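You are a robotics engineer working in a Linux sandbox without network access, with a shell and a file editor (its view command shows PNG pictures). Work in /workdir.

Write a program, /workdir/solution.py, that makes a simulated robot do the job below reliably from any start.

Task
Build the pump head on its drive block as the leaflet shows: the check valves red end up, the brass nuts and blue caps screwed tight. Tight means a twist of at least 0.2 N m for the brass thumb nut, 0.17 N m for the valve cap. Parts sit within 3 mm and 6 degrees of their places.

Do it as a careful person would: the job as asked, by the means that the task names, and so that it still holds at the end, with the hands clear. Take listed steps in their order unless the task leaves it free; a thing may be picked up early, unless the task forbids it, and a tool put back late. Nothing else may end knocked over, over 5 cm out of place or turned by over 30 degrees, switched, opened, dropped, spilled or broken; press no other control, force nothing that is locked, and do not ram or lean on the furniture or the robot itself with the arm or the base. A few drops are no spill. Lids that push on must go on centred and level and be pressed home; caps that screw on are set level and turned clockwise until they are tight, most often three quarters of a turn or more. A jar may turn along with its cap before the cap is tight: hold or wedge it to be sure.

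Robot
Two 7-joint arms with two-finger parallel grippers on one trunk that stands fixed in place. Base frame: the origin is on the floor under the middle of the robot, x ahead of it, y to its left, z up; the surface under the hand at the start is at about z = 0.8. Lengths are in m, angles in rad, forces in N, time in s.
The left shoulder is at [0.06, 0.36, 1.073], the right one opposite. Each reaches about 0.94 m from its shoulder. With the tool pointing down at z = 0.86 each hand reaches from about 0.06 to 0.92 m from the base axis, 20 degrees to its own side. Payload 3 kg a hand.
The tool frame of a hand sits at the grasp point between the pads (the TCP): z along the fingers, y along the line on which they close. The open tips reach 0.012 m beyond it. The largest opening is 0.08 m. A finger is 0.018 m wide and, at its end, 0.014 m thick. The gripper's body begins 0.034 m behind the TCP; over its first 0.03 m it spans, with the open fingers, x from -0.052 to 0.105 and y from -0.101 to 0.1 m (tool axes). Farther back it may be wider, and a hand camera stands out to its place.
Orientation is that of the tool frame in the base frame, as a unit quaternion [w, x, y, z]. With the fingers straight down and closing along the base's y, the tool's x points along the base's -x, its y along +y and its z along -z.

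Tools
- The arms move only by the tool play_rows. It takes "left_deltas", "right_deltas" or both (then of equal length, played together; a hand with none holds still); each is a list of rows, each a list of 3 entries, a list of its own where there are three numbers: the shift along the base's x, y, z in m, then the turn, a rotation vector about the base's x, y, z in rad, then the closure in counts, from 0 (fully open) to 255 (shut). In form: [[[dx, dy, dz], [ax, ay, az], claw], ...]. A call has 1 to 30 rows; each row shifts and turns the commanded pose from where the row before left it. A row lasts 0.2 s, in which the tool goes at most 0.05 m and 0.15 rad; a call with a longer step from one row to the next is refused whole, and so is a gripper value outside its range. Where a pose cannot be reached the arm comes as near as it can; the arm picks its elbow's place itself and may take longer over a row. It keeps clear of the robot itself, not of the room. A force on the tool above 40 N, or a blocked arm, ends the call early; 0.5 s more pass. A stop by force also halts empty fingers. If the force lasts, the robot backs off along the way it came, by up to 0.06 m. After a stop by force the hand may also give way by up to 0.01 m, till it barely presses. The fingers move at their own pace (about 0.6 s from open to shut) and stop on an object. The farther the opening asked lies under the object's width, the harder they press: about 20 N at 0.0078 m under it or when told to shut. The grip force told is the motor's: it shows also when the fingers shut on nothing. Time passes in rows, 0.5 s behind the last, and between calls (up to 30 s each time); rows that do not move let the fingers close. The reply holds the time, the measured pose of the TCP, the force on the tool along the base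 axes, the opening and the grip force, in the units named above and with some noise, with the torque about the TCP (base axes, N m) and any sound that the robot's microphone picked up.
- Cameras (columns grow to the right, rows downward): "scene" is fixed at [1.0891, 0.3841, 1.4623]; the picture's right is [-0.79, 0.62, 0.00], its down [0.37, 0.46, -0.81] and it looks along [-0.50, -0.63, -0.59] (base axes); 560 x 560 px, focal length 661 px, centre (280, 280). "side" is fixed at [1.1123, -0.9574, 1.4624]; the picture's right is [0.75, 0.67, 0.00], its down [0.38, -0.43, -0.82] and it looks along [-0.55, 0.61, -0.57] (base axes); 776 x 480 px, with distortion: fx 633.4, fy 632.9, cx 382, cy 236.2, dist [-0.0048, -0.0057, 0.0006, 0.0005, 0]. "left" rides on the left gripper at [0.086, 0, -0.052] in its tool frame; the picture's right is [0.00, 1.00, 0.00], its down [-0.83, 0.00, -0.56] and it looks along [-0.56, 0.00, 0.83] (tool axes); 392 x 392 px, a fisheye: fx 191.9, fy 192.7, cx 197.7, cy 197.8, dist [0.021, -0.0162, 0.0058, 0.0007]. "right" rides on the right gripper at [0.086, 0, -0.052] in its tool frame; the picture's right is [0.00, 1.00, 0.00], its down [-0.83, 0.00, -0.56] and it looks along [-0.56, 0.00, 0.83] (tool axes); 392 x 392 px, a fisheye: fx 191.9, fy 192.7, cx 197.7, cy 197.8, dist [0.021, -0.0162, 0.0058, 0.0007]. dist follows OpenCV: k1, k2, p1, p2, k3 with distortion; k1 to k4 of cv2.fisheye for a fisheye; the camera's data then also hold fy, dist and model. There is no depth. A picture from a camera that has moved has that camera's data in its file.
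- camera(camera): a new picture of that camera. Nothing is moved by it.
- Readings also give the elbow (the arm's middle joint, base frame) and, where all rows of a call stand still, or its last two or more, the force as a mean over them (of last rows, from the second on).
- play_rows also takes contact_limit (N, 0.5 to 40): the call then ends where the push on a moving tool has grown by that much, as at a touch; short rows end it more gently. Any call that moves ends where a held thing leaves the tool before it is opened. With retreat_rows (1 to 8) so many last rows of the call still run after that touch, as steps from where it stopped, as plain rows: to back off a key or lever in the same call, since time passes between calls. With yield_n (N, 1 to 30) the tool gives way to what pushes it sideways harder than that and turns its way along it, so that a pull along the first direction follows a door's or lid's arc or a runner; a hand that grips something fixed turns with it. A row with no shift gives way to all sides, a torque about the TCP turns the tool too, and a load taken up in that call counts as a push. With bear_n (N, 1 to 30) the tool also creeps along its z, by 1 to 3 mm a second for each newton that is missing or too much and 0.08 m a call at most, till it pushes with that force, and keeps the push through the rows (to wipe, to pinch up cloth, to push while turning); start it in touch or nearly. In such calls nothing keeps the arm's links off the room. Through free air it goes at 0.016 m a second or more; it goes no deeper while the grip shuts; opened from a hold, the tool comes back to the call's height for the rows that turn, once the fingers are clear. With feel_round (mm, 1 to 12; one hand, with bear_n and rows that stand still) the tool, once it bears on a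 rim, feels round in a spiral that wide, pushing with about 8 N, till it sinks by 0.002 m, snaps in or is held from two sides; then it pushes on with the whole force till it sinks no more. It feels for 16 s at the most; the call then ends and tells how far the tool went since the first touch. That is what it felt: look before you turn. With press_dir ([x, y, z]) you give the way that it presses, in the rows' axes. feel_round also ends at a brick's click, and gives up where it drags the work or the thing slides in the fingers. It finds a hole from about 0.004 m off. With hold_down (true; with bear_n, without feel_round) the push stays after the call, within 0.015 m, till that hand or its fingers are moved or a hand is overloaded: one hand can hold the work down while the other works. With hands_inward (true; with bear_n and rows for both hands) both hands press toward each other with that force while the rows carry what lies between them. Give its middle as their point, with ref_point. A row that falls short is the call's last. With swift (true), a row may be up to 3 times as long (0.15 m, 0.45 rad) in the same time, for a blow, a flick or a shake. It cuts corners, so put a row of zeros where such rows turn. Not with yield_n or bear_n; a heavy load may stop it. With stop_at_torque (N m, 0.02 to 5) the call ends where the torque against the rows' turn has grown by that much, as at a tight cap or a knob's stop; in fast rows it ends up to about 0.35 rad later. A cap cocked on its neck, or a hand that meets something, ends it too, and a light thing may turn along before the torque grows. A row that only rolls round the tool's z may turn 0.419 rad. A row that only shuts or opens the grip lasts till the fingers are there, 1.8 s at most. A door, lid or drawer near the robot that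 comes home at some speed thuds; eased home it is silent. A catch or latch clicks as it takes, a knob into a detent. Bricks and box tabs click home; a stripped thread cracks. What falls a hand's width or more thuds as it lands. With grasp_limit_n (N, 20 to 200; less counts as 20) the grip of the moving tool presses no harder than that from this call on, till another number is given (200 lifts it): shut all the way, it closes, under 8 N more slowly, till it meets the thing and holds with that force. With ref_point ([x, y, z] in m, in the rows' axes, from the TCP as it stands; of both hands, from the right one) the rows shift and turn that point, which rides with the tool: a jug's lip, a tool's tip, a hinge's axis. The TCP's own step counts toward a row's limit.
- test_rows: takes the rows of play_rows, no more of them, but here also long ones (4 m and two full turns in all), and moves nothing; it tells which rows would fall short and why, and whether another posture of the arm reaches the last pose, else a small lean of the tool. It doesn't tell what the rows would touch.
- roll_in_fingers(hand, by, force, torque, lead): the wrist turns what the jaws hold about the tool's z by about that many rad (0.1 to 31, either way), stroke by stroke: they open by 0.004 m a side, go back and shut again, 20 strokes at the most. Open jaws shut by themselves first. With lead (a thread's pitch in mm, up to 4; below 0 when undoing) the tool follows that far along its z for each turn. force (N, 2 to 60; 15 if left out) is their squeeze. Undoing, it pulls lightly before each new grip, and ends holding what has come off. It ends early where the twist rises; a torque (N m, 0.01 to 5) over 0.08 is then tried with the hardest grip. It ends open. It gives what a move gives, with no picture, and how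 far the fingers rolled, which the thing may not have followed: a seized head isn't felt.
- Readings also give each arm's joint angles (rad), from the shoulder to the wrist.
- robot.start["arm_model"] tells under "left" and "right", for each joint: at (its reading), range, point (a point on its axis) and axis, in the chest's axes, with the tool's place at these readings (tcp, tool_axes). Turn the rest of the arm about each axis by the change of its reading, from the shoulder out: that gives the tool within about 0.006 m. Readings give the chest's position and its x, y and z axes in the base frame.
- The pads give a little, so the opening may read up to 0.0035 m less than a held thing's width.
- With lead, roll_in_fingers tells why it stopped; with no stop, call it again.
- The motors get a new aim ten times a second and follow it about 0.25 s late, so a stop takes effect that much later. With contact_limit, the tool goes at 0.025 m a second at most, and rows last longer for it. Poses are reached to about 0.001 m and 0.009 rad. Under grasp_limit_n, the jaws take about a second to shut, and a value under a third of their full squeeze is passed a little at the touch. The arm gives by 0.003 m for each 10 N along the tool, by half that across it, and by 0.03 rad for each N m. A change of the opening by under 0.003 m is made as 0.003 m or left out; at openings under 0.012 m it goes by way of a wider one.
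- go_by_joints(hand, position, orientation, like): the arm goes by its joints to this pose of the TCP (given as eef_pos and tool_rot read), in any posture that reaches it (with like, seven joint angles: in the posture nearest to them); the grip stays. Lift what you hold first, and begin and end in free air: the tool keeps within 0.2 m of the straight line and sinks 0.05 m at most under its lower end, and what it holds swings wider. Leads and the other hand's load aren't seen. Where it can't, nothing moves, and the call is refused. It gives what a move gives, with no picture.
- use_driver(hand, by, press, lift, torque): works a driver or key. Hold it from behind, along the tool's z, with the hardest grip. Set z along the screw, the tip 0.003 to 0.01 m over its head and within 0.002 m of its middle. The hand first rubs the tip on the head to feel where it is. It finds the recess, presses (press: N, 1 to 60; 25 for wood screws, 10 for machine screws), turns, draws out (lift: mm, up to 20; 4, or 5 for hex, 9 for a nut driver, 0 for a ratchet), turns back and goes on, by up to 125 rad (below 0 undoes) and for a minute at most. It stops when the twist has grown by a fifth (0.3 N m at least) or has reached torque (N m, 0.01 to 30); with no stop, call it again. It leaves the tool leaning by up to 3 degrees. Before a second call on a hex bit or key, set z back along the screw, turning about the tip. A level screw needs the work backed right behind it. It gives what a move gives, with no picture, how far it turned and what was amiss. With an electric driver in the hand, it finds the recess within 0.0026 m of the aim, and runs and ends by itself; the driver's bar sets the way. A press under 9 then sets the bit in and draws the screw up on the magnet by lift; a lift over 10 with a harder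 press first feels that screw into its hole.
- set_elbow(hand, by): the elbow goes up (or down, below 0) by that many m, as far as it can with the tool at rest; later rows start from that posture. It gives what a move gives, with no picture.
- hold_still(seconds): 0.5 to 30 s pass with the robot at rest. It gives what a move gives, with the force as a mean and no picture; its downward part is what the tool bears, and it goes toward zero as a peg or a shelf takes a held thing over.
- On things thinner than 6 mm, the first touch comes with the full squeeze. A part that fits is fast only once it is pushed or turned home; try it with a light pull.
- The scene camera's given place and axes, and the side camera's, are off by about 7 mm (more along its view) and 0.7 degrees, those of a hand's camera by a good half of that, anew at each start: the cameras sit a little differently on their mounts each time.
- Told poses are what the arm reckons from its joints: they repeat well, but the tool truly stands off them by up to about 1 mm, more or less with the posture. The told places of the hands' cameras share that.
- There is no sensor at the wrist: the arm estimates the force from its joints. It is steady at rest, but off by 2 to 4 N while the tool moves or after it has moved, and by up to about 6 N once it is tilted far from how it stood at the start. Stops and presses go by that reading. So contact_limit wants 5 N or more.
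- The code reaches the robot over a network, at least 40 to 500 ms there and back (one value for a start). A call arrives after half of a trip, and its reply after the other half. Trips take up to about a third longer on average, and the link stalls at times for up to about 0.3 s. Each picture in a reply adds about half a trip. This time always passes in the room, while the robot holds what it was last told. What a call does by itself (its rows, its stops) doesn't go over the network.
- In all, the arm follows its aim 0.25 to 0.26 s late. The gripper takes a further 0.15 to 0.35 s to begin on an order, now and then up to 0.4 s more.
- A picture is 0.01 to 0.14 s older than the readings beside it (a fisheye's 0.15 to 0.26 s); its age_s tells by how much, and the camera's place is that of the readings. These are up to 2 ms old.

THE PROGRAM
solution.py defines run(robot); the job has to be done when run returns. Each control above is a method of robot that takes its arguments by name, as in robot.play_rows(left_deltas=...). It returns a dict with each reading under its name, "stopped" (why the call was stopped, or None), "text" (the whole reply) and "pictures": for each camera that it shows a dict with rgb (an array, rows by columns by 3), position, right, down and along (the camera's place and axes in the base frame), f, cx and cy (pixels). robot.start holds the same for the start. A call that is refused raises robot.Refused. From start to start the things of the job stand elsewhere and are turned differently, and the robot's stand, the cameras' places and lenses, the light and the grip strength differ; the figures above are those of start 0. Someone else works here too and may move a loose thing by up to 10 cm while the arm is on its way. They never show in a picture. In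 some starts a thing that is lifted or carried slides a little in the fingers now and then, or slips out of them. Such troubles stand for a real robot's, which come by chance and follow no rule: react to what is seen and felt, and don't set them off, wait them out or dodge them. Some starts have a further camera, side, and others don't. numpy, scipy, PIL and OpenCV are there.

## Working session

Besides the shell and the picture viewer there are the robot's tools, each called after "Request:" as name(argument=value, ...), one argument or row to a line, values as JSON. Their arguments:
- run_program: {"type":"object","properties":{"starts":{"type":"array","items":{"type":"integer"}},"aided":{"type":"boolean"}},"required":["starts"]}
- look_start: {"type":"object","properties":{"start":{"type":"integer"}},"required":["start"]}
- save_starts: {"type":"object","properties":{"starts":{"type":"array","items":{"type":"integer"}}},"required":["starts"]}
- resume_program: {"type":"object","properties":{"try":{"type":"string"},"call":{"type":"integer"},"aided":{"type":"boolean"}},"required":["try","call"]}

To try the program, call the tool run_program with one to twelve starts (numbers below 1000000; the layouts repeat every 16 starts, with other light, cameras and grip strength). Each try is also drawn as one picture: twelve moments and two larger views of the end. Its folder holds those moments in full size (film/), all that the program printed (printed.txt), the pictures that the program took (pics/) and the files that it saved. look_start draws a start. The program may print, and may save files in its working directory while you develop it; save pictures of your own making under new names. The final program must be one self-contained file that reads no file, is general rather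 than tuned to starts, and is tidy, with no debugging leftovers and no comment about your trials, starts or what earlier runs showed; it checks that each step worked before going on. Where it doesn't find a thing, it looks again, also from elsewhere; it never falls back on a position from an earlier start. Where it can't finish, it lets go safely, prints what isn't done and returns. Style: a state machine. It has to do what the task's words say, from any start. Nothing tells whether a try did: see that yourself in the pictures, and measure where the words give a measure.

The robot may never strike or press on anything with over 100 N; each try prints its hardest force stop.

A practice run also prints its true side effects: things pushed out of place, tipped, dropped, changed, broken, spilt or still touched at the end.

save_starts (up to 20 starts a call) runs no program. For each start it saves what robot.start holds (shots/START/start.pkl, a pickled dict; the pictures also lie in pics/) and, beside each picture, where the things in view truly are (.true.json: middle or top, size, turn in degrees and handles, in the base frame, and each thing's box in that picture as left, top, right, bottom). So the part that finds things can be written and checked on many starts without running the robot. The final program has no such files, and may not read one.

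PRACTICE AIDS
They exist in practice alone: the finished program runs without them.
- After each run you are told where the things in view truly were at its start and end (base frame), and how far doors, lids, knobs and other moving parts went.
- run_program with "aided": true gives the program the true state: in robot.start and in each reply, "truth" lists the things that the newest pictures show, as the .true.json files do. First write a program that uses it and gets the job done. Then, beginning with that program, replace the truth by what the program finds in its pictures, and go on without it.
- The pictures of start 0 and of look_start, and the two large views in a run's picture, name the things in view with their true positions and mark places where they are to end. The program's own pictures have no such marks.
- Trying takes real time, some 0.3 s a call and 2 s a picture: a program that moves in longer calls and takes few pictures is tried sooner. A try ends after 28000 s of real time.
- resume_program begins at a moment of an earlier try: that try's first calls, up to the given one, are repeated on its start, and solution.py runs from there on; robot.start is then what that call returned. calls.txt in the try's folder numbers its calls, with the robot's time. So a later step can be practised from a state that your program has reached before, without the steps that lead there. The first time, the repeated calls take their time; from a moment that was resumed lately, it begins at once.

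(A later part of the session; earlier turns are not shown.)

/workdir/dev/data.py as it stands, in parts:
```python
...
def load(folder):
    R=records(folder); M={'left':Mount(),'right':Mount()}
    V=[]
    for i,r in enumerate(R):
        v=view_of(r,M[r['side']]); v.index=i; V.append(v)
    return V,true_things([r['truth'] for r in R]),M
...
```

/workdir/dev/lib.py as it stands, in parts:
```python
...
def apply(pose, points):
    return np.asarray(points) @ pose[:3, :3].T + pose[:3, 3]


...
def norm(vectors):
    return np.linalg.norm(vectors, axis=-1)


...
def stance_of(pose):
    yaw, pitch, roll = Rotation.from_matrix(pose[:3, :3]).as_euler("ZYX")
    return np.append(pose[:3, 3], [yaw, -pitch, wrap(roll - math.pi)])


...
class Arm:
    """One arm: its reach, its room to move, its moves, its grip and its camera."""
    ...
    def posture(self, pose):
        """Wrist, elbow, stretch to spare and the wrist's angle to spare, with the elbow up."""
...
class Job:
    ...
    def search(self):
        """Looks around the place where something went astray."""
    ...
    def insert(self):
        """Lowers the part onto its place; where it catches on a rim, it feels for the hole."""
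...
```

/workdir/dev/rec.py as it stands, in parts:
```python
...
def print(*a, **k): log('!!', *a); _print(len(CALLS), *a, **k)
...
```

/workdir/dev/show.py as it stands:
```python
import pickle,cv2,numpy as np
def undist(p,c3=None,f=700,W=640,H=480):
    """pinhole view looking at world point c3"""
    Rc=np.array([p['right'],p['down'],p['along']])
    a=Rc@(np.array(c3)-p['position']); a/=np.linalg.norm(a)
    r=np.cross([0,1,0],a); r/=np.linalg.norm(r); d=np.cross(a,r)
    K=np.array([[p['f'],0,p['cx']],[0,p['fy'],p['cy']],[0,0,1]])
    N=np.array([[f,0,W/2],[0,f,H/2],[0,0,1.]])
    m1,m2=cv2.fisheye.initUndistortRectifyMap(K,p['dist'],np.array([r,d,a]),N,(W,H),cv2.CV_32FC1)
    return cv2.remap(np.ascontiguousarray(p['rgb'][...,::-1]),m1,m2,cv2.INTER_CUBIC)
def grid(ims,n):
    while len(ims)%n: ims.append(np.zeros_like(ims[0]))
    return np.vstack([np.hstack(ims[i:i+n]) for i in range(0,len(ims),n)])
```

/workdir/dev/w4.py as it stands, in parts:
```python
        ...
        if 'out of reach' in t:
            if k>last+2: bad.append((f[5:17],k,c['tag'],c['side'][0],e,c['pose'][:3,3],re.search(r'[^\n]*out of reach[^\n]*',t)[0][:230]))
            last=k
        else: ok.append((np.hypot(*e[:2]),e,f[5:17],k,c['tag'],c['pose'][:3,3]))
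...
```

```bash
cd /workdir && cat dev/lg.py dev/calls.py dev/ed.py dev/build.sh dev/final.py; python dev/lg.py 046_start153 | tail -40 | cut -c1-220
```

```text
"""compact log: lg.py RUN [a b] [-v]"""
import sys,re
v='-v' in sys.argv; A=[a for a in sys.argv[1:] if a!='-v']
L=open(f'/workdir/runs/{A[0]}/log.txt').read().splitlines(); a,b=(int(A[1]),int(A[2])) if len(A)>1 else (0,99999)
state=''
for l in L:
    w=l.split()
    if len(w)<2 or not w[0].isdigit(): continue
    if w[1].isupper(): state=w[1]
    if not a<=int(w[0])<=b: continue
    if w[1]=='measure' and state in('SEARCH','SWEEP') and not v: continue
    if w[1] in('hold','slide','between','over','stroke','sector','offset','felt','twisted','calibrate','leaflet') and not v: continue
    if len(A)==1 and w[1]!='!!' and w[1]!='DROPPING': continue
    l=re.sub(r'(\.\d\d\d)\d+',r'\1',l); l=re.sub(r'\s+',' ',l).replace('[ ','[').replace(' ]',']').replace('0.','.')
    for n in('brass thumb ','check ','valve c','link ','piston s','pump ','wash ','drive '): l=l.replace(n,{'valve c':'c','piston s':'s'}.get(n,''))
    if w[1]=='stock': l=re.sub(r'(\[(?:\.\d+\[[^\]]*\] ){3})(?:\.\d+\[[^\]]*\] ?)*',r'\1',l)
    print(l.strip()[:170])
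import sys; sys.path.insert(0,'/workdir/dev')
from data import *
np.set_printoptions(precision=3,suppress=True,linewidth=200)
C=pickle.load(open(sys.argv[1]+'/calls.pkl','rb')); a,b=int(sys.argv[2]),int(sys.argv[3]) if len(sys.argv)>3 else None
for i,c in list(enumerate(C))[a:b]:
    r=c['reply']; s=c['side']
    if c['control']=='camera': print(i,'look',c['tag']); continue
    if s+'_force' not in r: print(i,c['control'],r['text'][:200]); continue
    rows=c['args'].get(s+'_deltas',[])
    print(i,c['control'][:4],s[0],len(rows),{k:v for k,v in c['args'].items() if 'deltas' not in k and k!='hand'} or '',f"t{r['time_s']:.0f}",stance_of(c['pose']),'miss',((c['pose'][:3,3]-c['aim'][:3,3])*1e3).round(1),'F',r[s+'_force'],'w',r[s+'_grip_width'],'q',np.round(r[s+'_joint angles'],2) if len(sys.argv)>4 else '',(r['stopped'] or '')[:90])
def sub(path, old, new):
    s=open(path).read(); assert s.count(old)==1,(path,s.count(old),old[:60]); open(path,'w').write(s.replace(old,new))
def between(path, start, end, new):
    s=open(path).read(); a=s.index(start); b=s.index(end,a) if end else len(s); open(path,'w').write(s[:a]+new+s[b:])
H,SH,VW,FI,SC,AR,PL,J=['/workdir/src/'+n+'.py' for n in '00_head 10_shapes 20_view 30_find 35_scene 40_arm 50_plan 60_job'.split()]
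#!/bin/bash
# usage: build.sh [extra files...]  -> solution.py
cd /workdir; cat src/[0-9]*.py > dev/lib.py; cat dev/lib.py "$@" > solution.py; python3 -m py_compile solution.py
"""writes the tidy solution.py"""
import glob,re,ast,sys
s=''.join(open(f).read() for f in sorted(glob.glob('/workdir/src/[0-9]*.py')))
s=''.join(l for l in s.splitlines(True) if not re.match(r'\s*note\(.*\)\s*$',l))
assert 'note(' not in s
s=re.sub(r'\n+(# -{20,} [^\n]*\n)',r'\n\n\n\1',s)
tree=ast.parse(s); open(sys.argv[1] if len(sys.argv)>1 else '/workdir/solution.py','w').write(s)
print(len(s.splitlines()),'lines; long:',[(i+1,len(l)) for i,l in enumerate(s.splitlines()) if len(l)>120])
names=set()
for n in ast.walk(tree):
    if isinstance(n,(ast.FunctionDef,ast.ClassDef)): names.add(n.name)
    if isinstance(n,ast.Name) and isinstance(n.ctx,ast.Store) and n.id.isupper(): names.add(n.id)
    if isinstance(n,ast.Attribute) and isinstance(n.ctx,ast.Store): names.add(n.attr)
loads={n.id for n in ast.walk(tree) if isinstance(n,ast.Name) and isinstance(n.ctx,ast.Load)}|{n.attr for n in ast.walk(tree) if isinstance(n,ast.Attribute) and isinstance(n.ctx,ast.Load)}
print('unused:',sorted(names-loads))
for f in ast.walk(tree):
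    if isinstance(f,ast.FunctionDef):
        st={n.id for n in ast.walk(f) if isinstance(n,ast.Name) and isinstance(n.ctx,ast.Store)}|{a.arg for a in f.args.args}
        ld={n.id for n in ast.walk(f) if isinstance(n,ast.Name) and isinstance(n.ctx,ast.Load)}
        u=[x for x in st-ld if not x.startswith('_') and x!='self']
        if u: print('  local',f.name,u)
207 !! DROPPING plate tries 1
207 !! carry: the plate has left the fingers
260 !! set_down: the right arm did not get through (out of reach)
261 !! recover: the right arm did not get through (out of reach)
262 !! recover: the right arm did not get through (out of reach)
263 !! recover: the right arm did not get through (out of reach)
264 !! recover: the right arm did not get through (out of reach)
265 !! recover: the right arm did not get through (out of reach)
266 !! recover: the right arm did not get through (out of reach)
267 !! recover: the right arm did not get through (out of reach)
268 !! recover: the right arm did not get through (out of reach)
269 !! recover: the right arm did not get through (out of reach)
270 !! recover: the right arm did not get through (out of reach)
271 !! recover: the right arm did not get through (out of reach)
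272 !! recover: the right arm did not get through (out of reach)
273 !! recover: the right arm did not get through (out of reach)
274 !! abandon: the right arm did not get through (out of reach)
275 !! recover: the right arm did not get through (out of reach)
276 !! recover: the right arm did not get through (out of reach)
277 !! recover: the right arm did not get through (out of reach)
278 !! recover: the right arm did not get through (out of reach)
279 !! recover: the right arm did not get through (out of reach)
280 !! recover: the right arm did not get through (out of reach)
281 !! finish: the right arm did not get through (out of reach)
281 !! not done: a plate is not fitted; a seal is not fitted; a seal is not fitted; a head is not fitted
```

```bash
cd /workdir && python dev/calls.py runs/046_start153 245 264 q | cut -c1-330; python - <<'E'
import pickle,sys
sys.path.insert(0,'dev')
from data import *
C=pickle.load(open('runs/046_start153/calls.pkl','rb'))
for i in range(255,263):
    r=C[i]['reply']; print(i,C[i]['control'],r['text'][:700].replace('\n',' | '))
E
```

```text
245 play r 1  t538 [ 0.626 -0.149  0.829 -1.513 -0.199  0.077] miss [-0.2 -0.9  1. ] F [-0.3, 0.0, -1.1] w 0.049 q [ 0.15  0.51  0.19  2.1   0.19  0.42 -1.48] 
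246 play r 2  t539 [ 0.627 -0.148  0.829 -1.518 -0.197  0.076] miss [ 0.6  0.8 -0.5] F [-1.2, 0.4, 0.2] w 0.049 q [ 0.15  0.51  0.19  2.1   0.19  0.42 -1.47] 
247 play r 2  t540 [ 0.627 -0.148  0.828 -1.509 -0.202  0.08 ] miss [-0.1 -0.3 -0.8] F [-1.3, 1.8, -0.7] w 0.049 q [ 0.14  0.52  0.2   2.1   0.19  0.41 -1.49] 
248 play r 2  t541 [ 0.626 -0.149  0.828 -1.517 -0.202  0.082] miss [-0.4 -0.5  0.3] F [-1.1, 1.7, -1.2] w 0.049 q [ 0.14  0.51  0.2   2.1   0.19  0.41 -1.48] 
249 look pick
250 play r 1 {'grasp_limit_n': 200} t543 [ 0.626 -0.149  0.828 -1.517 -0.201  0.081] miss [-0.1 -0.9  0. ] F [-1.3, 1.7, -1.3] w 0.0321 q [ 0.14  0.51  0.2   2.1   0.19  0.41 -1.48] 
251 play r 4  t545 [ 0.626 -0.149  0.854 -1.517 -0.202  0.082] miss [-0.6 -0.4 25.3] F [-0.9, 0.3, -4.1] w 0.032 q [ 0.14  0.46  0.2   2.11  0.19  0.46 -1.47] 
252 look pick
253 play r 16  t550 [ 0.523  0.089  0.905 -0.941  0.581  0.044] miss [-103.6  237.6   51.9] F [-0.2, 0.9, -1.8] w 0.032 q [ 0.84  0.56  0.08  1.72 -0.7   1.1  -0.9 ] 
254 play r 16  t554 [ 0.429  0.305  0.88  -0.416  1.294  0.006] miss [-93.7 216.3 -24.6] F [0.6, 3.1, -2.9] w 0.032 q [ 1.36  1.18 -0.08  0.95 -1.18  1.53 -1.  ] 
255 play r 20 {'contact_limit': 6} t557 [ 0.43   0.306  0.861 -0.416  1.294  0.006] miss [  1.4   0.5 -19.4] F [1.2, 4.0, -0.3] w 0.032 q [ 1.36  1.23 -0.08  0.91 -1.18  1.52 -0.99] stopped in row 13 (right hand): the force on the tool changed by as much as was asked; the
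256 play r 11 {'contact_limit': 6} t559 [ 0.429  0.305  0.861 -0.427  1.295  0.018] miss [-0.8 -0.2  0.1] F [0.0, 3.7, 0.2] w 0.032 q [ 1.36  1.23 -0.08  0.91 -1.18  1.52 -0.99] stopped in row 3 (right hand): the force on the tool changed by as much as was asked; the 
257 play r 1  t560 [ 0.429  0.305  0.861 -0.427  1.295  0.018] miss [0. 0. 0.] F [0.1, 3.8, -0.2] w 0.049 q [ 1.36  1.23 -0.08  0.91 -1.18  1.52 -0.99] 
258 play r 11  t563 [ 0.394  0.321  0.872 -0.43   1.296  0.017] miss [-35.3  15.3  11. ] F [1.0, 2.7, -1.8] w 0.049 q [ 1.41  1.25 -0.07  0.85 -1.16  1.59 -1.01] 
259 play r 6  t564 [ 0.394  0.321  0.872 -0.427  1.295  0.018] miss [ 0. -0. -0.] F [0.9, 2.6, -1.7] w 0.049 q [ 1.41  1.25 -0.07  0.85 -1.16  1.59 -1.01] 
260 play r 6  t565 [ 0.394  0.321  0.872 -0.43   1.296  0.017] miss [0.  0.  0.1] F [1.1, 2.8, -1.8] w 0.049 q [ 1.41  1.25 -0.07  0.85 -1.16  1.59 -1.01] 
261 play r 6  t566 [ 0.394  0.321  0.872 -0.427  1.295  0.018] miss [0. 0. 0.] F [1.3, 2.8, -1.8] w 0.049 q [ 1.41  1.25 -0.07  0.85 -1.16  1.59 -1.01] 
262 play r 6  t567 [ 0.394  0.321  0.872 -0.427  1.295  0.018] miss [0. 0. 0.] F [1.0, 2.7, -1.7] w 0.049 q [ 1.41  1.25 -0.07  0.85 -1.16  1.59 -1.01] 
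263 play r 6  t568 [ 0.394  0.321  0.872 -0.43   1.296  0.017] miss [0. 0. 0.] F [1.2, 2.6, -1.6] w 0.049 q [ 1.41  1.25 -0.07  0.85 -1.16  1.59 -1.01] 
255 play_rows time_s: 557.0 | left_eef_pos: [0.4602, 0.5507, 1.1808] | left_tool_rot: [0.001, -0.003, 1.0, 0.002] | left_force: [-0.3, 0.6, 0.9] | left_ft_torque: [-0.09, -0.11, -0.08] | left_grip_width: 0.0801 | left_gripper_force: 0.2 | left_joint angles: [-0.192, -0.382, -0.213, 2.178, -0.086, 1.335, -0.367] | left_elbow: [0.0149, 0.369, 1.396] | right_eef_pos: [0.4297, 0.3056, 0.8605] | right_tool_rot: [0.122, 0.781, -0.163, 0.59] | right_force: [1.2, 4.0, -0.3] | right_ft_torque: [-0.23, 0.18, -0.52] | right_grip_width: 0.032 | right_gripper_force: 21.1 | right_joint angles: [1.363, 1.23, -0.082, 0.913, -1.178, 1.524, -0.99] | right_elbow: [0.1341, -0.0429, 1.1009] | right joints allow a turn about the tool's z of: [3.142, -2.618] | ch
256 play_rows time_s: 558.6 | left_eef_pos: [0.4601, 0.5507, 1.1808] | left_tool_rot: [0.001, -0.003, 1.0, 0.002] | left_force: [-0.4, 0.7, 0.9] | left_ft_torque: [-0.11, -0.12, -0.07] | left_grip_width: 0.0801 | left_gripper_force: 0.1 | left_joint angles: [-0.192, -0.382, -0.213, 2.178, -0.086, 1.335, -0.367] | left_elbow: [0.0149, 0.369, 1.396] | right_eef_pos: [0.4289, 0.3054, 0.8606] | right_tool_rot: [0.121, 0.781, -0.164, 0.591] | right_force: [0.0, 3.7, 0.2] | right_ft_torque: [-0.23, 0.15, -0.45] | right_grip_width: 0.032 | right_gripper_force: 22.0 | right_joint angles: [1.365, 1.23, -0.084, 0.913, -1.178, 1.525, -0.986] | right_elbow: [0.133, -0.0429, 1.1009] | right joints allow a turn about the tool's z of: [3.142, -2.618] | ch
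257 play_rows time_s: 559.9 | left_eef_pos: [0.4602, 0.5506, 1.1808] | left_tool_rot: [0.001, -0.003, 1.0, 0.002] | left_force: [-0.4, 0.8, 1.0] | left_mean force: [-0.39, 0.71, 0.94] | left_ft_torque: [-0.13, -0.09, -0.08] | left_grip_width: 0.0801 | left_gripper_force: 0.2 | left_joint angles: [-0.192, -0.382, -0.213, 2.178, -0.086, 1.335, -0.367] | left_elbow: [0.0149, 0.369, 1.396] | right_eef_pos: [0.4289, 0.3054, 0.8606] | right_tool_rot: [0.121, 0.781, -0.164, 0.591] | right_force: [0.1, 3.8, -0.2] | right_mean force: [-0.1, 3.72, -0.11] | right_ft_torque: [-0.27, 0.16, -0.48] | right_grip_width: 0.049 | right_gripper_force: 0.1 | right_joint angles: [1.365, 1.23, -0.084, 0.913, -1.178, 1.525, -0.986] | right_elbow: [0.133, -0.0429, 
258 play_rows time_s: 562.9 | left_eef_pos: [0.4602, 0.5506, 1.1808] | left_tool_rot: [0.001, -0.003, 1.0, 0.002] | left_force: [-0.4, 0.7, 0.8] | left_mean force: [-0.38, 0.66, 0.94] | left_ft_torque: [-0.1, -0.12, -0.09] | left_grip_width: 0.0801 | left_gripper_force: 0.1 | left_joint angles: [-0.192, -0.382, -0.213, 2.178, -0.086, 1.335, -0.367] | left_elbow: [0.0149, 0.369, 1.396] | right_eef_pos: [0.3936, 0.3207, 0.8716] | right_tool_rot: [0.122, 0.78, -0.165, 0.591] | right_force: [1.0, 2.7, -1.8] | right_mean force: [1.06, 2.73, -1.73] | right_ft_torque: [-0.24, -0.01, -0.39] | right_grip_width: 0.049 | right_gripper_force: 0.2 | right_joint angles: [1.412, 1.248, -0.072, 0.852, -1.159, 1.59, -1.009] | right_elbow: [0.1171, -0.0391, 
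259 play_rows time_s: 563.9 | left_eef_pos: [0.4602, 0.5506, 1.1808] | left_tool_rot: [0.001, -0.003, 1.0, 0.002] | left_force: [-0.4, 0.6, 1.0] | left_ft_torque: [-0.1, -0.12, -0.07] | left_grip_width: 0.0801 | left_gripper_force: 0.1 | left_joint angles: [-0.192, -0.382, -0.213, 2.178, -0.086, 1.335, -0.367] | left_elbow: [0.0149, 0.369, 1.396] | right_eef_pos: [0.3936, 0.3207, 0.8715] | right_tool_rot: [0.121, 0.781, -0.164, 0.591] | right_force: [0.9, 2.6, -1.7] | right_ft_torque: [-0.23, 0.0, -0.38] | right_grip_width: 0.049 | right_gripper_force: 0.0 | right_joint angles: [1.412, 1.248, -0.072, 0.852, -1.159, 1.59, -1.009] | right_elbow: [0.1171, -0.0391, 1.095] | right hand out of reach, approached as far as the arm can: row 1 (row
260 play_rows time_s: 564.9 | left_eef_pos: [0.4602, 0.5506, 1.1808] | left_tool_rot: [0.001, -0.003, 1.0, 0.002] | left_force: [-0.4, 0.7, 0.9] | left_ft_torque: [-0.11, -0.11, -0.08] | left_grip_width: 0.0801 | left_gripper_force: 0.0 | left_joint angles: [-0.192, -0.382, -0.213, 2.178, -0.086, 1.335, -0.367] | left_elbow: [0.0149, 0.369, 1.396] | right_eef_pos: [0.3936, 0.3207, 0.8716] | right_tool_rot: [0.122, 0.78, -0.165, 0.591] | right_force: [1.1, 2.8, -1.8] | right_ft_torque: [-0.24, 0.0, -0.4] | right_grip_width: 0.049 | right_gripper_force: 0.0 | right_joint angles: [1.412, 1.248, -0.072, 0.852, -1.159, 1.59, -1.009] | right_elbow: [0.1171, -0.0391, 1.095] | right hand out of reach, approached as far as the arm can: row 1 (row 
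261 play_rows time_s: 565.9 | left_eef_pos: [0.4602, 0.5506, 1.1808] | left_tool_rot: [0.001, -0.003, 1.0, 0.002] | left_force: [-0.5, 0.8, 0.9] | left_ft_torque: [-0.11, -0.13, -0.07] | left_grip_width: 0.0801 | left_gripper_force: 0.1 | left_joint angles: [-0.192, -0.382, -0.213, 2.178, -0.086, 1.335, -0.367] | left_elbow: [0.0149, 0.369, 1.396] | right_eef_pos: [0.3936, 0.3207, 0.8716] | right_tool_rot: [0.121, 0.781, -0.164, 0.591] | right_force: [1.3, 2.8, -1.8] | right_ft_torque: [-0.24, 0.0, -0.4] | right_grip_width: 0.049 | right_gripper_force: 0.0 | right_joint angles: [1.412, 1.248, -0.072, 0.852, -1.159, 1.59, -1.009] | right_elbow: [0.1171, -0.0391, 1.095] | right hand out of reach, approached as far as the arm can: row 1 (row
262 play_rows time_s: 566.9 | left_eef_pos: [0.4602, 0.5506, 1.1808] | left_tool_rot: [0.001, -0.003, 1.0, 0.002] | left_force: [-0.4, 0.7, 1.0] | left_ft_torque: [-0.11, -0.12, -0.08] | left_grip_width: 0.0801 | left_gripper_force: 0.0 | left_joint angles: [-0.192, -0.382, -0.213, 2.178, -0.086, 1.335, -0.367] | left_elbow: [0.0149, 0.369, 1.396] | right_eef_pos: [0.3936, 0.3207, 0.8716] | right_tool_rot: [0.121, 0.781, -0.164, 0.591] | right_force: [1.0, 2.7, -1.7] | right_ft_torque: [-0.23, 0.0, -0.38] | right_grip_width: 0.049 | right_gripper_force: 0.1 | right_joint angles: [1.412, 1.248, -0.072, 0.852, -1.159, 1.59, -1.009] | right_elbow: [0.1171, -0.0391, 1.095] | right hand out of reach, approached as far as the arm can: row 1 (ro
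```

```bash
cd /workdir && cat dev/data.py dev/rec.py | head -150; grep -l "meet the other arm" runs/*/printed.txt runs/*/calls.txt 2>/dev/null | head
```

```text
import sys,pickle,glob,json,cv2,numpy as np,math
sys.path.insert(0,'/workdir/dev')
from lib import *
from show import grid
import lib; lib.note=lambda *a: None
np.set_printoptions(precision=4,suppress=True,linewidth=170)
SHAPES = {'pump drive block': BLOCK, 'wash plate': PLATE, 'pump head': HEAD, 'piston': PISTON, 'piston seal': SEAL, 'check valve': VALVE,
          'link capillary': LINK, 'brass thumb nut': NUT, 'valve cap': CAP, 'leaflet': LEAFLET, 'piston holder': PISTON_HOLDER, 'check valve holder': VALVE_HOLDER}
def true_things(lists):
    out = {}
    for L in lists:
        for t in L or []:
            if t['name'] in SHAPES:
                out[(t['name'], round(t['centre'][0], 2), round(t['centre'][1], 2))] = Thing(SHAPES[t['name']], upright(*t['centre'][:2], t['foot_top_z'][0], math.radians(t['yaw'])))
    return list(out.values())
def records(folder):
    R=[r for f in sorted(glob.glob(folder+"/rec*.pkl"),key=lambda g:(len(g),g)) for r in pickle.load(open(f,'rb'))]
    return R
def view_of(r,mount=None):
    p=dict(r['picture'])
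    if p['rgb'].ndim<3: p['rgb']=cv2.imdecode(p['rgb'],cv2.IMREAD_COLOR)
    if mount is None: mount=Mount(); mount.correct(r['mount'])
    v=View(p,mount,r['tool'],r['opening']); v.tag=r['tag']; v.side=r['side']; v.rec=r; return v
def load(folder):
    R=records(folder); M={'left':Mount(),'right':Mount()}
    V=[]
    for i,r in enumerate(R):
        v=view_of(r,M[r['side']]); v.index=i; V.append(v)
    return V,true_things([r['truth'] for r in R]),M
def bgr(v): return np.clip((v.picture.pixels*v.picture.gains)[...,::-1],0,255).astype(np.uint8).copy()
def draw(v,things,k=1,col=(0,0,255),im=None):
    if im is None: im=cv2.resize(bgr(v),None,fx=k,fy=k,interpolation=cv2.INTER_CUBIC)
    for t in things:
        P=apply(t.pose,t.shape.outline(apply(inverse(t.pose),v.eye))[0]); P=P[v.shows(P)]
        for u in (v.project(P)+.5)*k-.5: cv2.circle(im,(int(round(u[0]*4)),int(round(u[1]*4))),2,col,-1,shift=2)
    return im
def crop(v,things,centre,half=50,k=4,**kw):
    u=v.project(centre); x,y=[int(np.clip(c-half,0,392-2*half)) for c in u]
    return draw(v,things,k,**kw)[y*k:(y+2*half)*k,x*k:(x+2*half)*k]
def calibrated(folder):
    V,T,M=load(folder); B=[t for t in T if t.shape is BLOCK][0]
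    for side in M:
        b=Thing(BLOCK,B.pose.copy()); vs=[v for v in V if v.side==side and v.tag=='cal']; others=[t for t in T if t is not B]
        fit([b],vs,reach=9,blockers=others,calibrate=True); fit([b],vs,reach=3,blockers=others,calibrate=True)
    return V,T,M
FOLDERS=[f[:-8] for f in sorted(glob.glob('/workdir/runs/00[789]_start*/rec.pkl'))]


import pickle, traceback, time as _time
np.set_printoptions(precision=4, suppress=True, linewidth=160)
REC, CALLS, LOG = [], [], []
_look, _call = Arm.look, Arm.call
def _rec_call(self, control, **arguments):
    reply = _call(self, control, **arguments)
    CALLS.append(dict(side=self.side, control=control, args=arguments, aim=self.aim.copy(), pose=self.pose,
                      held=(self.held.shape.name, self.hold.copy()) if self.held else None,
                      reply={k: v for k, v in reply.items() if k not in ('pictures',)}, tag=getattr(Arm, 'tag', '')))
    if control == 'camera':
        picture = dict(reply["pictures"][self.side])
        picture['rgb'] = cv2.imencode('.png', np.ascontiguousarray(picture['rgb']), [cv2.IMWRITE_PNG_COMPRESSION, 1])[1]
        REC.append(dict(side=self.side, picture=picture, tool=self.pose, opening=self.opening, tag=getattr(Arm, 'tag', ''),
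                    truth=reply.get('truth'), mount=self.mount.error.copy(), time=self.readings['time_s'], call=len(CALLS),
                    held=(self.held.shape.name, self.hold.copy()) if self.held else None,
                    q=self.reading('joint angles'), elbow=self.reading('elbow')))
    return reply
def _rec_look(self, *a, **k):
    view = _look(self, *a, **k); view.index = len(REC) - 1
    return view
Arm.look, Arm.call = _rec_look, _rec_call
def save_rec():
    for i in range(0, len(REC), 80): pickle.dump(REC[i:i + 80], open(f'rec{i // 80}.pkl', 'wb'))
    pickle.dump((STOCKS, PLANS), open('moments.pkl', 'wb')); pickle.dump(CALLS, open('calls.pkl', 'wb')); open('log.txt', 'w').write('\n'.join(LOG) + '\n')

SHAPES = {'pump drive block': BLOCK, 'wash plate': PLATE, 'pump head': HEAD, 'piston': PISTON, 'piston seal': SEAL, 'check valve': VALVE,
          'link capillary': LINK, 'brass thumb nut': NUT, 'valve cap': CAP, 'leaflet': LEAFLET, 'piston holder': PISTON_HOLDER, 'check valve holder': VALVE_HOLDER}
def true_things(lists):
    out = {}
    for L in lists:
        for t in L or []:
            if t['name'] in SHAPES:
                out[(t['name'], round(t['centre'][0], 2), round(t['centre'][1], 2))] = Thing(SHAPES[t['name']], upright(*t['centre'][:2], t['foot_top_z'][0], math.radians(t['yaw'])))
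    return list(out.values())

def _truth_of(thing):
    T = [t for t in (CALLS[-1]['reply'].get('truth') or [] if CALLS else []) if SHAPES.get(t['name']) is thing.shape]
    if not T: return ''
    t = min(T, key=lambda t: norm(np.subtract(t['centre'], thing.middle)))
    return f"<true {((np.subtract(t['centre'], thing.middle)) * 1e3).round(1)} z{t['foot_top_z'][0]} yaw{t['yaw']:.0f} tilt{t['tilt']}>"
def _fmt(x):
    if isinstance(x, Thing): return f"{x.shape.name}@{x.pose[:3, 3]}/{math.degrees(yaw_of(x.pose)):.1f}"
    if isinstance(x, Shape): return x.name
    if isinstance(x, View): return f"#{x.index}"
    if isinstance(x, Find): return f"{x.merit:.2f}{x.thing.middle[:2].round(3)}"
    if isinstance(x, list): return '[' + ' '.join(map(_fmt, x[:6])) + ']'
    if isinstance(x, float): return f'{x:.4f}'
    return str(x)
JOB = [None]
def log(*a): LOG.append(f"{len(CALLS):4d} " + ' '.join(map(_fmt, a)))
def note(kind, *a):
    j = JOB[0]
    if kind == 'error':
        if isinstance(a[0], TimeoutError): raise a[0]
        if not isinstance(a[0], (Trouble, j.robot.Refused)): print('BUG', traceback.format_exc()[-900:])
    elif kind == 'measure':
        thing, found, merit, views = a
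        log('  measure', thing.shape, ((found.pose - thing.pose)[:3, 3] * 1e3).round(1), f'merit {merit:.2f}', views[-4:], _truth_of(found))
    elif kind == 'hold':
        kept, views = a
        log('  hold', ((kept.pose - j.arm.hold)[:3, 3] * 1e3).round(2), f'sup {support(kept, views):.2f}', f'w {j.arm.opening}', views, _truth_of(j.part))
    elif kind == 'slide':
        merit, slid, kept, views = a
        log('    slide', f'{merit:.2f}', ((slid.middle - kept.middle) * 1e3).round(1), np.degrees(turn_between(kept.pose, slid.pose)).round(1))
    elif kind in ('between', 'over'):
        log('  ' + kind, f'sup {support(a[0], [a[1]], j.scene.things):.2f}', a[1], _truth_of(a[0]))
    elif kind == 'calibrate':
        log('  calibrate', *a, [(m.error * 1e3).round(1) for m in {v.mount for v in a[2]}], _truth_of(a[1]))
    else: log('  ' + kind, *a, _truth_of(j.part) if j.part else '')
_print = print
def print(*a, **k): log('!!', *a); _print(len(CALLS), *a, **k)
def _wrap(name):
    f = getattr(Job, name)
    def g(self):
        Arm.tag = name; JOB[0] = self
        extra = ''
        if name in ('approach', 'set_down') and self.grasp: extra = f"{self.grasp.arm.side} {self.grasp.stance.round(3)} spot {None if self.spot is None else (self.spot.pose[:3, 3].round(3), round(Thing(self.part.shape, self.spot.pose).tilt, 2), self.spot.stance.round(2))}"
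        log(name.upper(), f"t{self.arms[0].readings['time_s']:.0f}", self.part or '', extra)
        return f(self)
    g.__name__ = name; setattr(Job, name, g)
for _n in STATES if 'STATES' in globals() else [n for n in 'survey calibrate sweep search examine plan approach pick set_down drag carry insert screw tighten let_go push_home inspect recover finish abandon move_leaflet return_leaflet review'.split() if hasattr(Job, n)]: _wrap(_n)
STOCKS = []
_take = Scene.take_stock
def _rec_take(self, views, area):
    STOCKS.append(dict(call=len(CALLS), tag=Arm.tag, views=[v.index for v in views], area=area, astray=[s.name for s in self.astray],
                       things=[(t.shape.name, t.pose.copy(), t.fitted, t.held, t.doubtful) for t in self.things]))
    return _take(self, views, area)
Scene.take_stock = _rec_take
PLANS = []
_plan = Job.plan
def plan(self):
    PLANS.append(dict(call=len(CALLS), steps=len(self.steps), fitting=self.fitting.shape.name, x=self.x, builder=self.builder.side, readings={k: v for k, v in self.arms[0].readings.items() if k not in ('pictures', 'truth')},
                      things=[(t.shape.name, t.pose.copy(), t.fitted, t.held, t.doubtful) for t in self.scene.things]))
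    return _plan(self)
Job.plan = plan
_run = run
def run(robot):
    try:
        _run(robot)
    finally:
        save_rec()
```

```bash
cd /workdir && export OMP_NUM_THREADS=1 && cat > dev/x1.py <<'E'
import sys,re; sys.path.insert(0,'/workdir/dev')
from data import *
np.set_printoptions(precision=3,suppress=True,linewidth=200)
seen=0
allrows=[]
for f in sorted(glob.glob('/workdir/runs/0[2-9]*_start*/calls.pkl')):
    try: C=pickle.load(open(f,'rb'))
    except Exception as e: continue
    last=-9
    for i,c in enumerate(C):
        r=c['reply']; s=c['side']; t=r.get('text','')
        if s+'_elbow' in r: allrows.append((f.split('/')[-2],i,s,c['pose'],np.array(r[s+'_elbow']),np.array(r[s+'_joint angles']),c['tag'],'out of reach' in t))
        if 'out of reach' in t:
            m=re.search(r'out of reach[^\n]*',t).group(0)
            if i-last>1: print(f.split('/')[-2],i,c['tag'],s[0],stance_of(c['pose']),'elb',r[s+'_elbow'],'|',re.sub(r'\s+',' ',m)[46:260])
            last=i
pickle.dump(allrows,open('/workdir/dev/allrows.pkl','wb'))
E
timeout 500 python dev/x1.py | cut -c1-330 | tail -50
```

```text
029_start49 348 search l [ 0.774  0.115  0.925 -0.52   0.301  0.001] elb [0.3409, 0.385, 1.2379] | : row 1
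029_start49 351 approach l [ 0.846  0.09   0.871 -0.262  0.801  0.006] elb [0.3791, 0.3919, 1.1339] | : row 1
029_start49 354 approach l [ 0.826  0.013  0.871 -0.262  0.801  0.006] elb [0.3851, 0.3748, 1.095] | : row 1
029_start49 358 search l [ 0.817  0.131  0.925 -0.261  0.302 -0.005] elb [0.361, 0.3871, 1.1961] | : row 1
029_start49 361 search l [ 0.755  0.037  0.925 -0.261  0.302 -0.003] elb [0.361, 0.374, 1.1992] | : row 1
029_start49 364 approach l [ 0.82   0.056  0.872  0.262  0.795 -0.001] elb [0.3841, 0.3742, 1.108] | : row 1
029_start49 367 approach l [ 0.873  0.091  0.872  0.263  0.795 -0.004] elb [0.386, 0.3691, 1.0548] | : row 1
029_start49 371 search l [ 0.766  0.061  0.925  0.263  0.303 -0.006] elb [0.368, 0.3749, 1.18] | : row 1
029_start49 374 approach l [ 0.862  0.101  0.874 -0.524  0.585  0.118] elb [0.3818, 0.384, 1.122] | : row 1
029_start49 377 approach l [ 0.822  0.032  0.874 -0.524  0.585  0.12 ] elb [0.3839, 0.3769, 1.1131] | : row 1
029_start49 381 search l [ 0.824  0.145  0.925 -0.525  0.296 -0.004] elb [0.3622, 0.3951, 1.192] | : row 1
029_start49 384 search l [ 0.764  0.048  0.925 -0.528  0.296 -0.001] elb [0.3601, 0.3779, 1.2011] | : row 1
029_start49 388 search l [ 0.772  0.11   0.926 -0.528  0.306 -0.   ] elb [0.3402, 0.382, 1.24] | : row 1
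029_start49 391 approach l [ 0.833  0.076  0.875  0.005  0.583 -0.121] elb [0.3791, 0.383, 1.14] | : row 1
029_start49 394 approach l [ 0.833  0.036  0.895  0.005  0.583 -0.121] elb [0.384, 0.375, 1.1078] | : row 1
029_start49 398 search l [ 0.811  0.112  0.924  0.006  0.299 -0.001] elb [0.3673, 0.3811, 1.1819] | : row 1
029_start49 401 search l [ 0.755  0.014  0.925  0.004  0.299 -0.001] elb [0.3791, 0.3699, 1.1429] | : row 1
029_start49 404 approach l [ 0.827  0.058  0.874  0.263  0.696 -0.12 ] elb [0.383, 0.379, 1.1191] | : row 1
029_start49 407 approach l [ 0.879  0.093  0.874  0.263  0.701 -0.122] elb [0.3859, 0.3721, 1.0712] | : row 1
029_start49 411 search l [ 0.764  0.057  0.925  0.266  0.3   -0.002] elb [0.3689, 0.3741, 1.176] | : row 1
029_start49 414 approach l [ 0.843  0.092  0.874 -0.262  0.581 -0.122] elb [0.3788, 0.3931, 1.137] | : row 1
029_start49 417 approach l [ 0.822  0.015  0.874 -0.262  0.581 -0.119] elb [0.386, 0.376, 1.093] | : row 1
029_start49 421 search l [ 0.758  0.029  0.925 -0.26   0.297  0.002] elb [0.3669, 0.3729, 1.1838] | : row 1
029_start49 424 search l [ 0.812  0.129  0.925 -0.26   0.297  0.002] elb [0.359, 0.3848, 1.2029] | : row 1
029_start49 427 approach l [ 0.842  0.09   0.875 -0.263  0.574  0.124] elb [0.3799, 0.3809, 1.134] | : row 1
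029_start49 430 approach l [ 0.832  0.052  0.894 -0.263  0.574  0.124] elb [0.3829, 0.3742, 1.12] | : row 1
029_start49 434 search l [ 0.763  0.09   0.925 -0.265  0.306 -0.004] elb [0.3451, 0.3819, 1.2312] | : row 1
029_start49 437 approach l [ 0.763  0.165  0.962  1.239 -0.127 -0.067] elb [0.331, 0.3869, 1.253] | : row 1
029_start49 439 approach l [ 0.834  0.025  0.874  2.62  -0.526 -0.122] elb [0.3851, 0.369, 1.0381] | : row 1
029_start49 442 approach l [ 0.874  0.094  0.874  2.619 -0.525 -0.12 ] elb [0.386, 0.3748, 1.0811] | : row 1
029_start49 446 approach l [ 0.806  0.259  0.961  1.308  0.082 -0.002] elb [0.3491, 0.394, 1.2199] | : row 1
029_start49 448 approach l [0.828 0.074 0.875 0.006 0.698 0.117] elb [0.381, 0.3762, 1.129] | : row 1
029_start49 451 approach l [ 0.827  0.035  0.895 -0.002  0.697  0.118] elb [0.3861, 0.3699, 1.05] | : row 1
029_start49 455 search l [ 0.759  0.069  0.925 -0.002  0.301  0.002] elb [0.354, 0.375, 1.215] | : row 1
029_start49 458 approach l [0.834 0.074 0.874 0.006 0.798 0.115] elb [0.3819, 0.3779, 1.126] | : row 1
029_start49 461 approach l [0.834 0.034 0.894 0.006 0.798 0.115] elb [0.3861, 0.3699, 1.064] | : row 1
029_start49 465 search l [0.804 0.11  0.925 0.001 0.305 0.006] elb [0.363, 0.3791, 1.1941] | : row 1
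029_start49 468 search l [0.757 0.008 0.925 0.004 0.303 0.004] elb [0.3841, 0.369, 1.1139] | : row 1
029_start49 471 approach l [ 0.868  0.099  0.874 -0.517  0.803  0.117] elb [0.3829, 0.3961, 1.107] | : row 1
029_start49 474 approach l [ 0.827  0.029  0.874 -0.519  0.801  0.117] elb [0.3839, 0.382, 1.111] | : row 1
029_start51 272 set_down l [ 0.433  0.039  0.836  0.001  0.9   -0.003] elb [0.046, 0.0871, 1.2511] | : row 1
029_start51 321 approach l [ 0.686  0.126  0.869  1.568  0.004 -0.001] elb [0.3319, 0.384, 1.2511] | : row 1
029_start51 324 approach l [ 0.766  0.126  0.869  1.571  0.003 -0.006] elb [0.3723, 0.3802, 1.168] | : row 1
029_start51 327 approach l [ 0.726  0.186  0.869  1.571 -0.    -0.006] elb [0.3381, 0.4062, 1.2379] | : row 1
029_start55 810 recover r [ 0.825 -0.347  1.102 -1.775  0.274  0.07 ] elb [0.3682, -0.3621, 1.181] | : row 1 (row 1: joint 1 at its end (1 is at the shoulder); short by 0.004 m and 0.0 rad)
040_start5 289 pick r [ 0.595  0.047  0.946 -0.343 -0.003  0.916] elb [0.3051, -0.3611, 1.2891] | : row 1
046_start144 259 set_down r [ 0.399  0.292  0.887 -0.294  1.326  0.008] elb [0.1558, -0.0647, 1.1752] | : row 7 (row 7: the arm would meet the other arm; short by 0.005 m and 0.0 rad)
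046_start146 421 set_down r [ 0.4    0.298  0.885 -0.386  1.369 -0.005] elb [0.1541, -0.0531, 1.1309] | : row 7 (row 7: the arm would meet the other arm; short by 0.003 m and 0.0 rad)
046_start153 259 set_down r [ 0.394  0.321  0.872 -0.427  1.295  0.018] elb [0.1171, -0.0391, 1.095] | : row 1 (row 1: the arm would meet the other arm; short by 0.013 m and 0.0 rad)
046_start157 574 search r [ 0.335  0.283  0.924 -0.695  0.303 -0.004] elb [0.244, -0.1421, 1.2308] | : row 1
```

```bash
cd /workdir && export OMP_NUM_THREADS=1 && cat > dev/x2.py <<'E'
import sys,re; sys.path.insert(0,'/workdir/dev')
from data import *
np.set_printoptions(precision=3,suppress=True,linewidth=200)
A=pickle.load(open('/workdir/dev/allrows.pkl','rb'))
st=pickle.load(open(glob.glob('/workdir/shots/*/start.pkl')[0],'rb'))
class R: start=st
arms={s:Arm(R,s,dict(st)) for s in('left','right')}
print({s:a.shoulder for s,a in arms.items()})
rows=[]
for run,i,s,pose,elb,q,tag,oor in A:
    a=arms[s]; other=a.shoulder*[1,-1,1]
    w,e,_,_=a.posture(pose)
    # distance of forearm / wrist to the other shoulder's vertical column
    pts=np.linspace(e,w,8); pts=np.vstack([pts,np.linspace(w,apply(pose,(0,0,-0.1)),4)])
    d=norm((pts-other)[:,:2]).min(); d3=norm(pts-other).min()
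    rows.append((d,d3,run,i,s,tag,oor,w,e,elb,stance_of(pose)))
rows.sort(key=lambda r:r[0])
seen=set();n=0
for r in rows:
    k=(r[2],r[3]//6,r[6])
    if k in seen: continue
    seen.add(k); n+=1
    print(f'{r[0]:.3f} {r[1]:.3f}',*r[2:7],'w',r[7],'e',r[8],'true',r[9],r[10])
    if n>32: break
print([ (t,sum(r[0]<t for r in rows)) for t in(0.16,0.18,0.2,0.22,0.24,0.26,0.28,0.3)])
E
timeout 500 python dev/x2.py | cut -c1-230
```

```text
{'left': array([0.06 , 0.36 , 1.073]), 'right': array([ 0.06 , -0.36 ,  1.073])}
0.134 0.172 046_start153 258 right set_down False w [0.189 0.324 0.965] e [ 0.12  -0.04   1.097] true [ 0.117 -0.039  1.095] [ 0.394  0.321  0.872 -0.43   1.296  0.017]
0.134 0.172 046_start153 260 right recover True w [0.189 0.324 0.965] e [ 0.12  -0.04   1.097] true [ 0.117 -0.039  1.095] [ 0.394  0.321  0.872 -0.43   1.296  0.017]
0.134 0.172 046_start153 264 right recover True w [0.189 0.324 0.965] e [ 0.12  -0.04   1.097] true [ 0.117 -0.039  1.095] [ 0.394  0.321  0.872 -0.43   1.296  0.017]
0.134 0.172 046_start153 271 right recover True w [0.189 0.324 0.965] e [ 0.12  -0.04   1.097] true [ 0.117 -0.039  1.095] [ 0.394  0.321  0.872 -0.43   1.296  0.017]
0.134 0.172 046_start153 276 right recover True w [0.189 0.324 0.965] e [ 0.12  -0.04   1.097] true [ 0.117 -0.039  1.095] [ 0.394  0.321  0.872 -0.43   1.296  0.017]
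0.143 0.154 046_start146 423 right search False w [0.189 0.299 1.015] e [ 0.12  -0.054  1.171] true [ 0.154 -0.061  1.164] [ 0.4    0.298  0.936 -0.387  1.369 -0.006]
0.144 0.178 046_start146 421 right set_down True w [0.191 0.3   0.968] e [ 0.122 -0.046  1.139] true [ 0.154 -0.053  1.131] [ 0.4    0.298  0.885 -0.386  1.369 -0.005]
0.147 0.152 046_start146 461 right set_down False w [0.199 0.313 1.036] e [ 0.124 -0.052  1.161] true [ 0.15  -0.057  1.155] [ 0.372  0.328  0.893 -0.392  0.986 -0.002]
0.147 0.152 046_start146 462 right approach False w [0.199 0.313 1.036] e [ 0.124 -0.052  1.161] true [ 0.15  -0.057  1.155] [ 0.372  0.328  0.893 -0.392  0.986 -0.002]
0.147 0.160 041_start128 301 right approach False w [0.203 0.324 1.01 ] e [ 0.126 -0.044  1.123] true [ 0.134 -0.045  1.119] [ 0.398  0.321  0.899 -0.438  1.18  -0.005]
0.149 0.185 041_start128 299 right set_down False w [0.205 0.326 0.962] e [ 0.127 -0.04   1.082] true [ 0.129 -0.041  1.079] [ 0.398  0.321  0.849 -0.436  1.179 -0.011]
0.155 0.160 046_start144 283 right set_down False w [0.197 0.288 1.035] e [ 0.123 -0.063  1.195] true [ 0.095 -0.057  1.191] [ 0.369  0.322  0.893 -0.292  0.988  0.004]
0.161 0.187 046_start144 259 right set_down True w [0.195 0.272 0.979] e [ 0.125 -0.058  1.18 ] true [ 0.156 -0.065  1.175] [ 0.399  0.292  0.887 -0.294  1.326  0.008]
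0.162 0.169 046_start144 260 right recover False w [0.194 0.27  1.025] e [ 0.122 -0.069  1.208] true [ 0.153 -0.076  1.203] [ 0.4    0.292  0.936 -0.294  1.326  0.008]
0.169 0.194 028_start42 516 right set_down False w [0.215 0.293 0.977] e [ 0.133 -0.051  1.149] true [ 0.135 -0.051  1.146] [ 0.424  0.281  0.895 -0.433  1.372 -0.002]
0.169 0.217 028_start42 515 right set_down False w [0.215 0.294 0.932] e [ 0.135 -0.045  1.114] true [ 0.137 -0.045  1.111] [ 0.424  0.281  0.848 -0.459  1.377  0.028]
0.171 0.193 028_start38 166 left set_down False w [ 0.221 -0.302  0.983] e [0.135 0.049 1.138] true [0.167 0.057 1.131] [ 0.431 -0.303  0.905  0.39   1.371 -0.01 ]
0.173 0.199 046_start153 254 right set_down False w [0.224 0.308 0.974] e [ 0.137 -0.046  1.12 ] true [ 0.133 -0.045  1.117] [ 0.429  0.305  0.88  -0.416  1.294  0.006]
0.175 0.197 046_start146 417 right set_down False w [0.219 0.288 0.982] e [ 0.135 -0.054  1.157] true [ 0.17  -0.062  1.15 ] [ 0.429  0.286  0.901 -0.393  1.369  0.001]
0.183 0.199 028_start45 237 right approach False w [0.236 0.31  0.996] e [ 0.142 -0.048  1.126] true [ 0.17  -0.056  1.118] [ 0.431  0.304  0.884 -0.451  1.178 -0.005]
0.185 0.211 028_start45 233 right set_down False w [0.238 0.31  0.968] e [ 0.143 -0.046  1.104] true [ 0.166 -0.052  1.097] [ 0.431  0.304  0.854 -0.449  1.175 -0.006]
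0.186 0.191 045_start164 627 right set_down False w [0.227 0.278 1.031] e [ 0.137 -0.067  1.196] true [ 0.138 -0.067  1.194] [ 0.401  0.312  0.893 -0.289  1.006  0.001]
0.189 0.197 028_start42 528 right search False w [0.245 0.324 1.128] e [ 0.142 -0.055  1.155] true [ 0.163 -0.059  1.149] [ 0.321  0.382  0.925 -0.44   0.299 -0.003]
0.190 0.215 046_start144 257 right set_down False w [0.224 0.264 0.972] e [ 0.139 -0.06   1.177] true [ 0.168 -0.068  1.171] [ 0.428  0.284  0.88  -0.294  1.326  0.008]
0.190 0.218 046_start144 281 right set_down False w [0.232 0.279 0.966] e [ 0.142 -0.054  1.153] true [ 0.116 -0.047  1.149] [ 0.401  0.313  0.821 -0.291  0.989  0.006]
0.193 0.201 046_start146 427 right search False w [0.242 0.296 1.128] e [ 0.139 -0.074  1.21 ] true [ 0.191 -0.087  1.195] [ 0.318  0.359  0.925 -0.387  0.304  0.002]
0.194 0.208 028_start33 166 right set_down False w [0.238 0.283 0.997] e [ 0.143 -0.059  1.167] true [ 0.16  -0.063  1.164] [ 0.431  0.303  0.884 -0.321  1.176  0.004]
0.195 0.209 028_start35 198 right approach False w [0.239 0.282 0.998] e [ 0.144 -0.059  1.168] true [ 0.142 -0.058  1.166] [ 0.432  0.303  0.885 -0.308  1.179 -0.009]
0.195 0.209 028_start35 197 right set_down False w [0.239 0.282 0.998] e [ 0.144 -0.059  1.168] true [ 0.142 -0.058  1.166] [ 0.432  0.303  0.885 -0.31   1.176 -0.006]
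0.197 0.235 040_start8 624 right set_down False w [0.196 0.217 0.945] e [ 0.128 -0.069  1.205] true [ 0.096 -0.062  1.201] [ 0.392  0.278  0.854 -0.049  1.372 -0.006]
0.201 0.210 029_start56 818 right approach False w [0.25  0.296 1.01 ] e [ 0.148 -0.056  1.153] true [ 0.149 -0.055  1.151] [ 0.429  0.304  0.874 -0.434  1.032  0.01 ]
0.202 0.222 029_start56 814 right set_down False w [0.251 0.296 0.981] e [ 0.15  -0.052  1.133] true [ 0.15  -0.051  1.131] [ 0.429  0.304  0.843 -0.434  1.032  0.01 ]
0.205 0.214 028_start43 1246 right approach False w [0.259 0.312 1.013] e [ 0.152 -0.05   1.121] true [ 0.13  -0.044  1.117] [ 0.435  0.303  0.873 -0.53   1.012  0.005]
[(0.16, np.int64(35)), (0.18, np.int64(58)), (0.2, np.int64(96)), (0.22, np.int64(120)), (0.24, np.int64(145)), (0.26, np.int64(169)), (0.28, np.int64(230)), (0.3, np.int64(266))]
```

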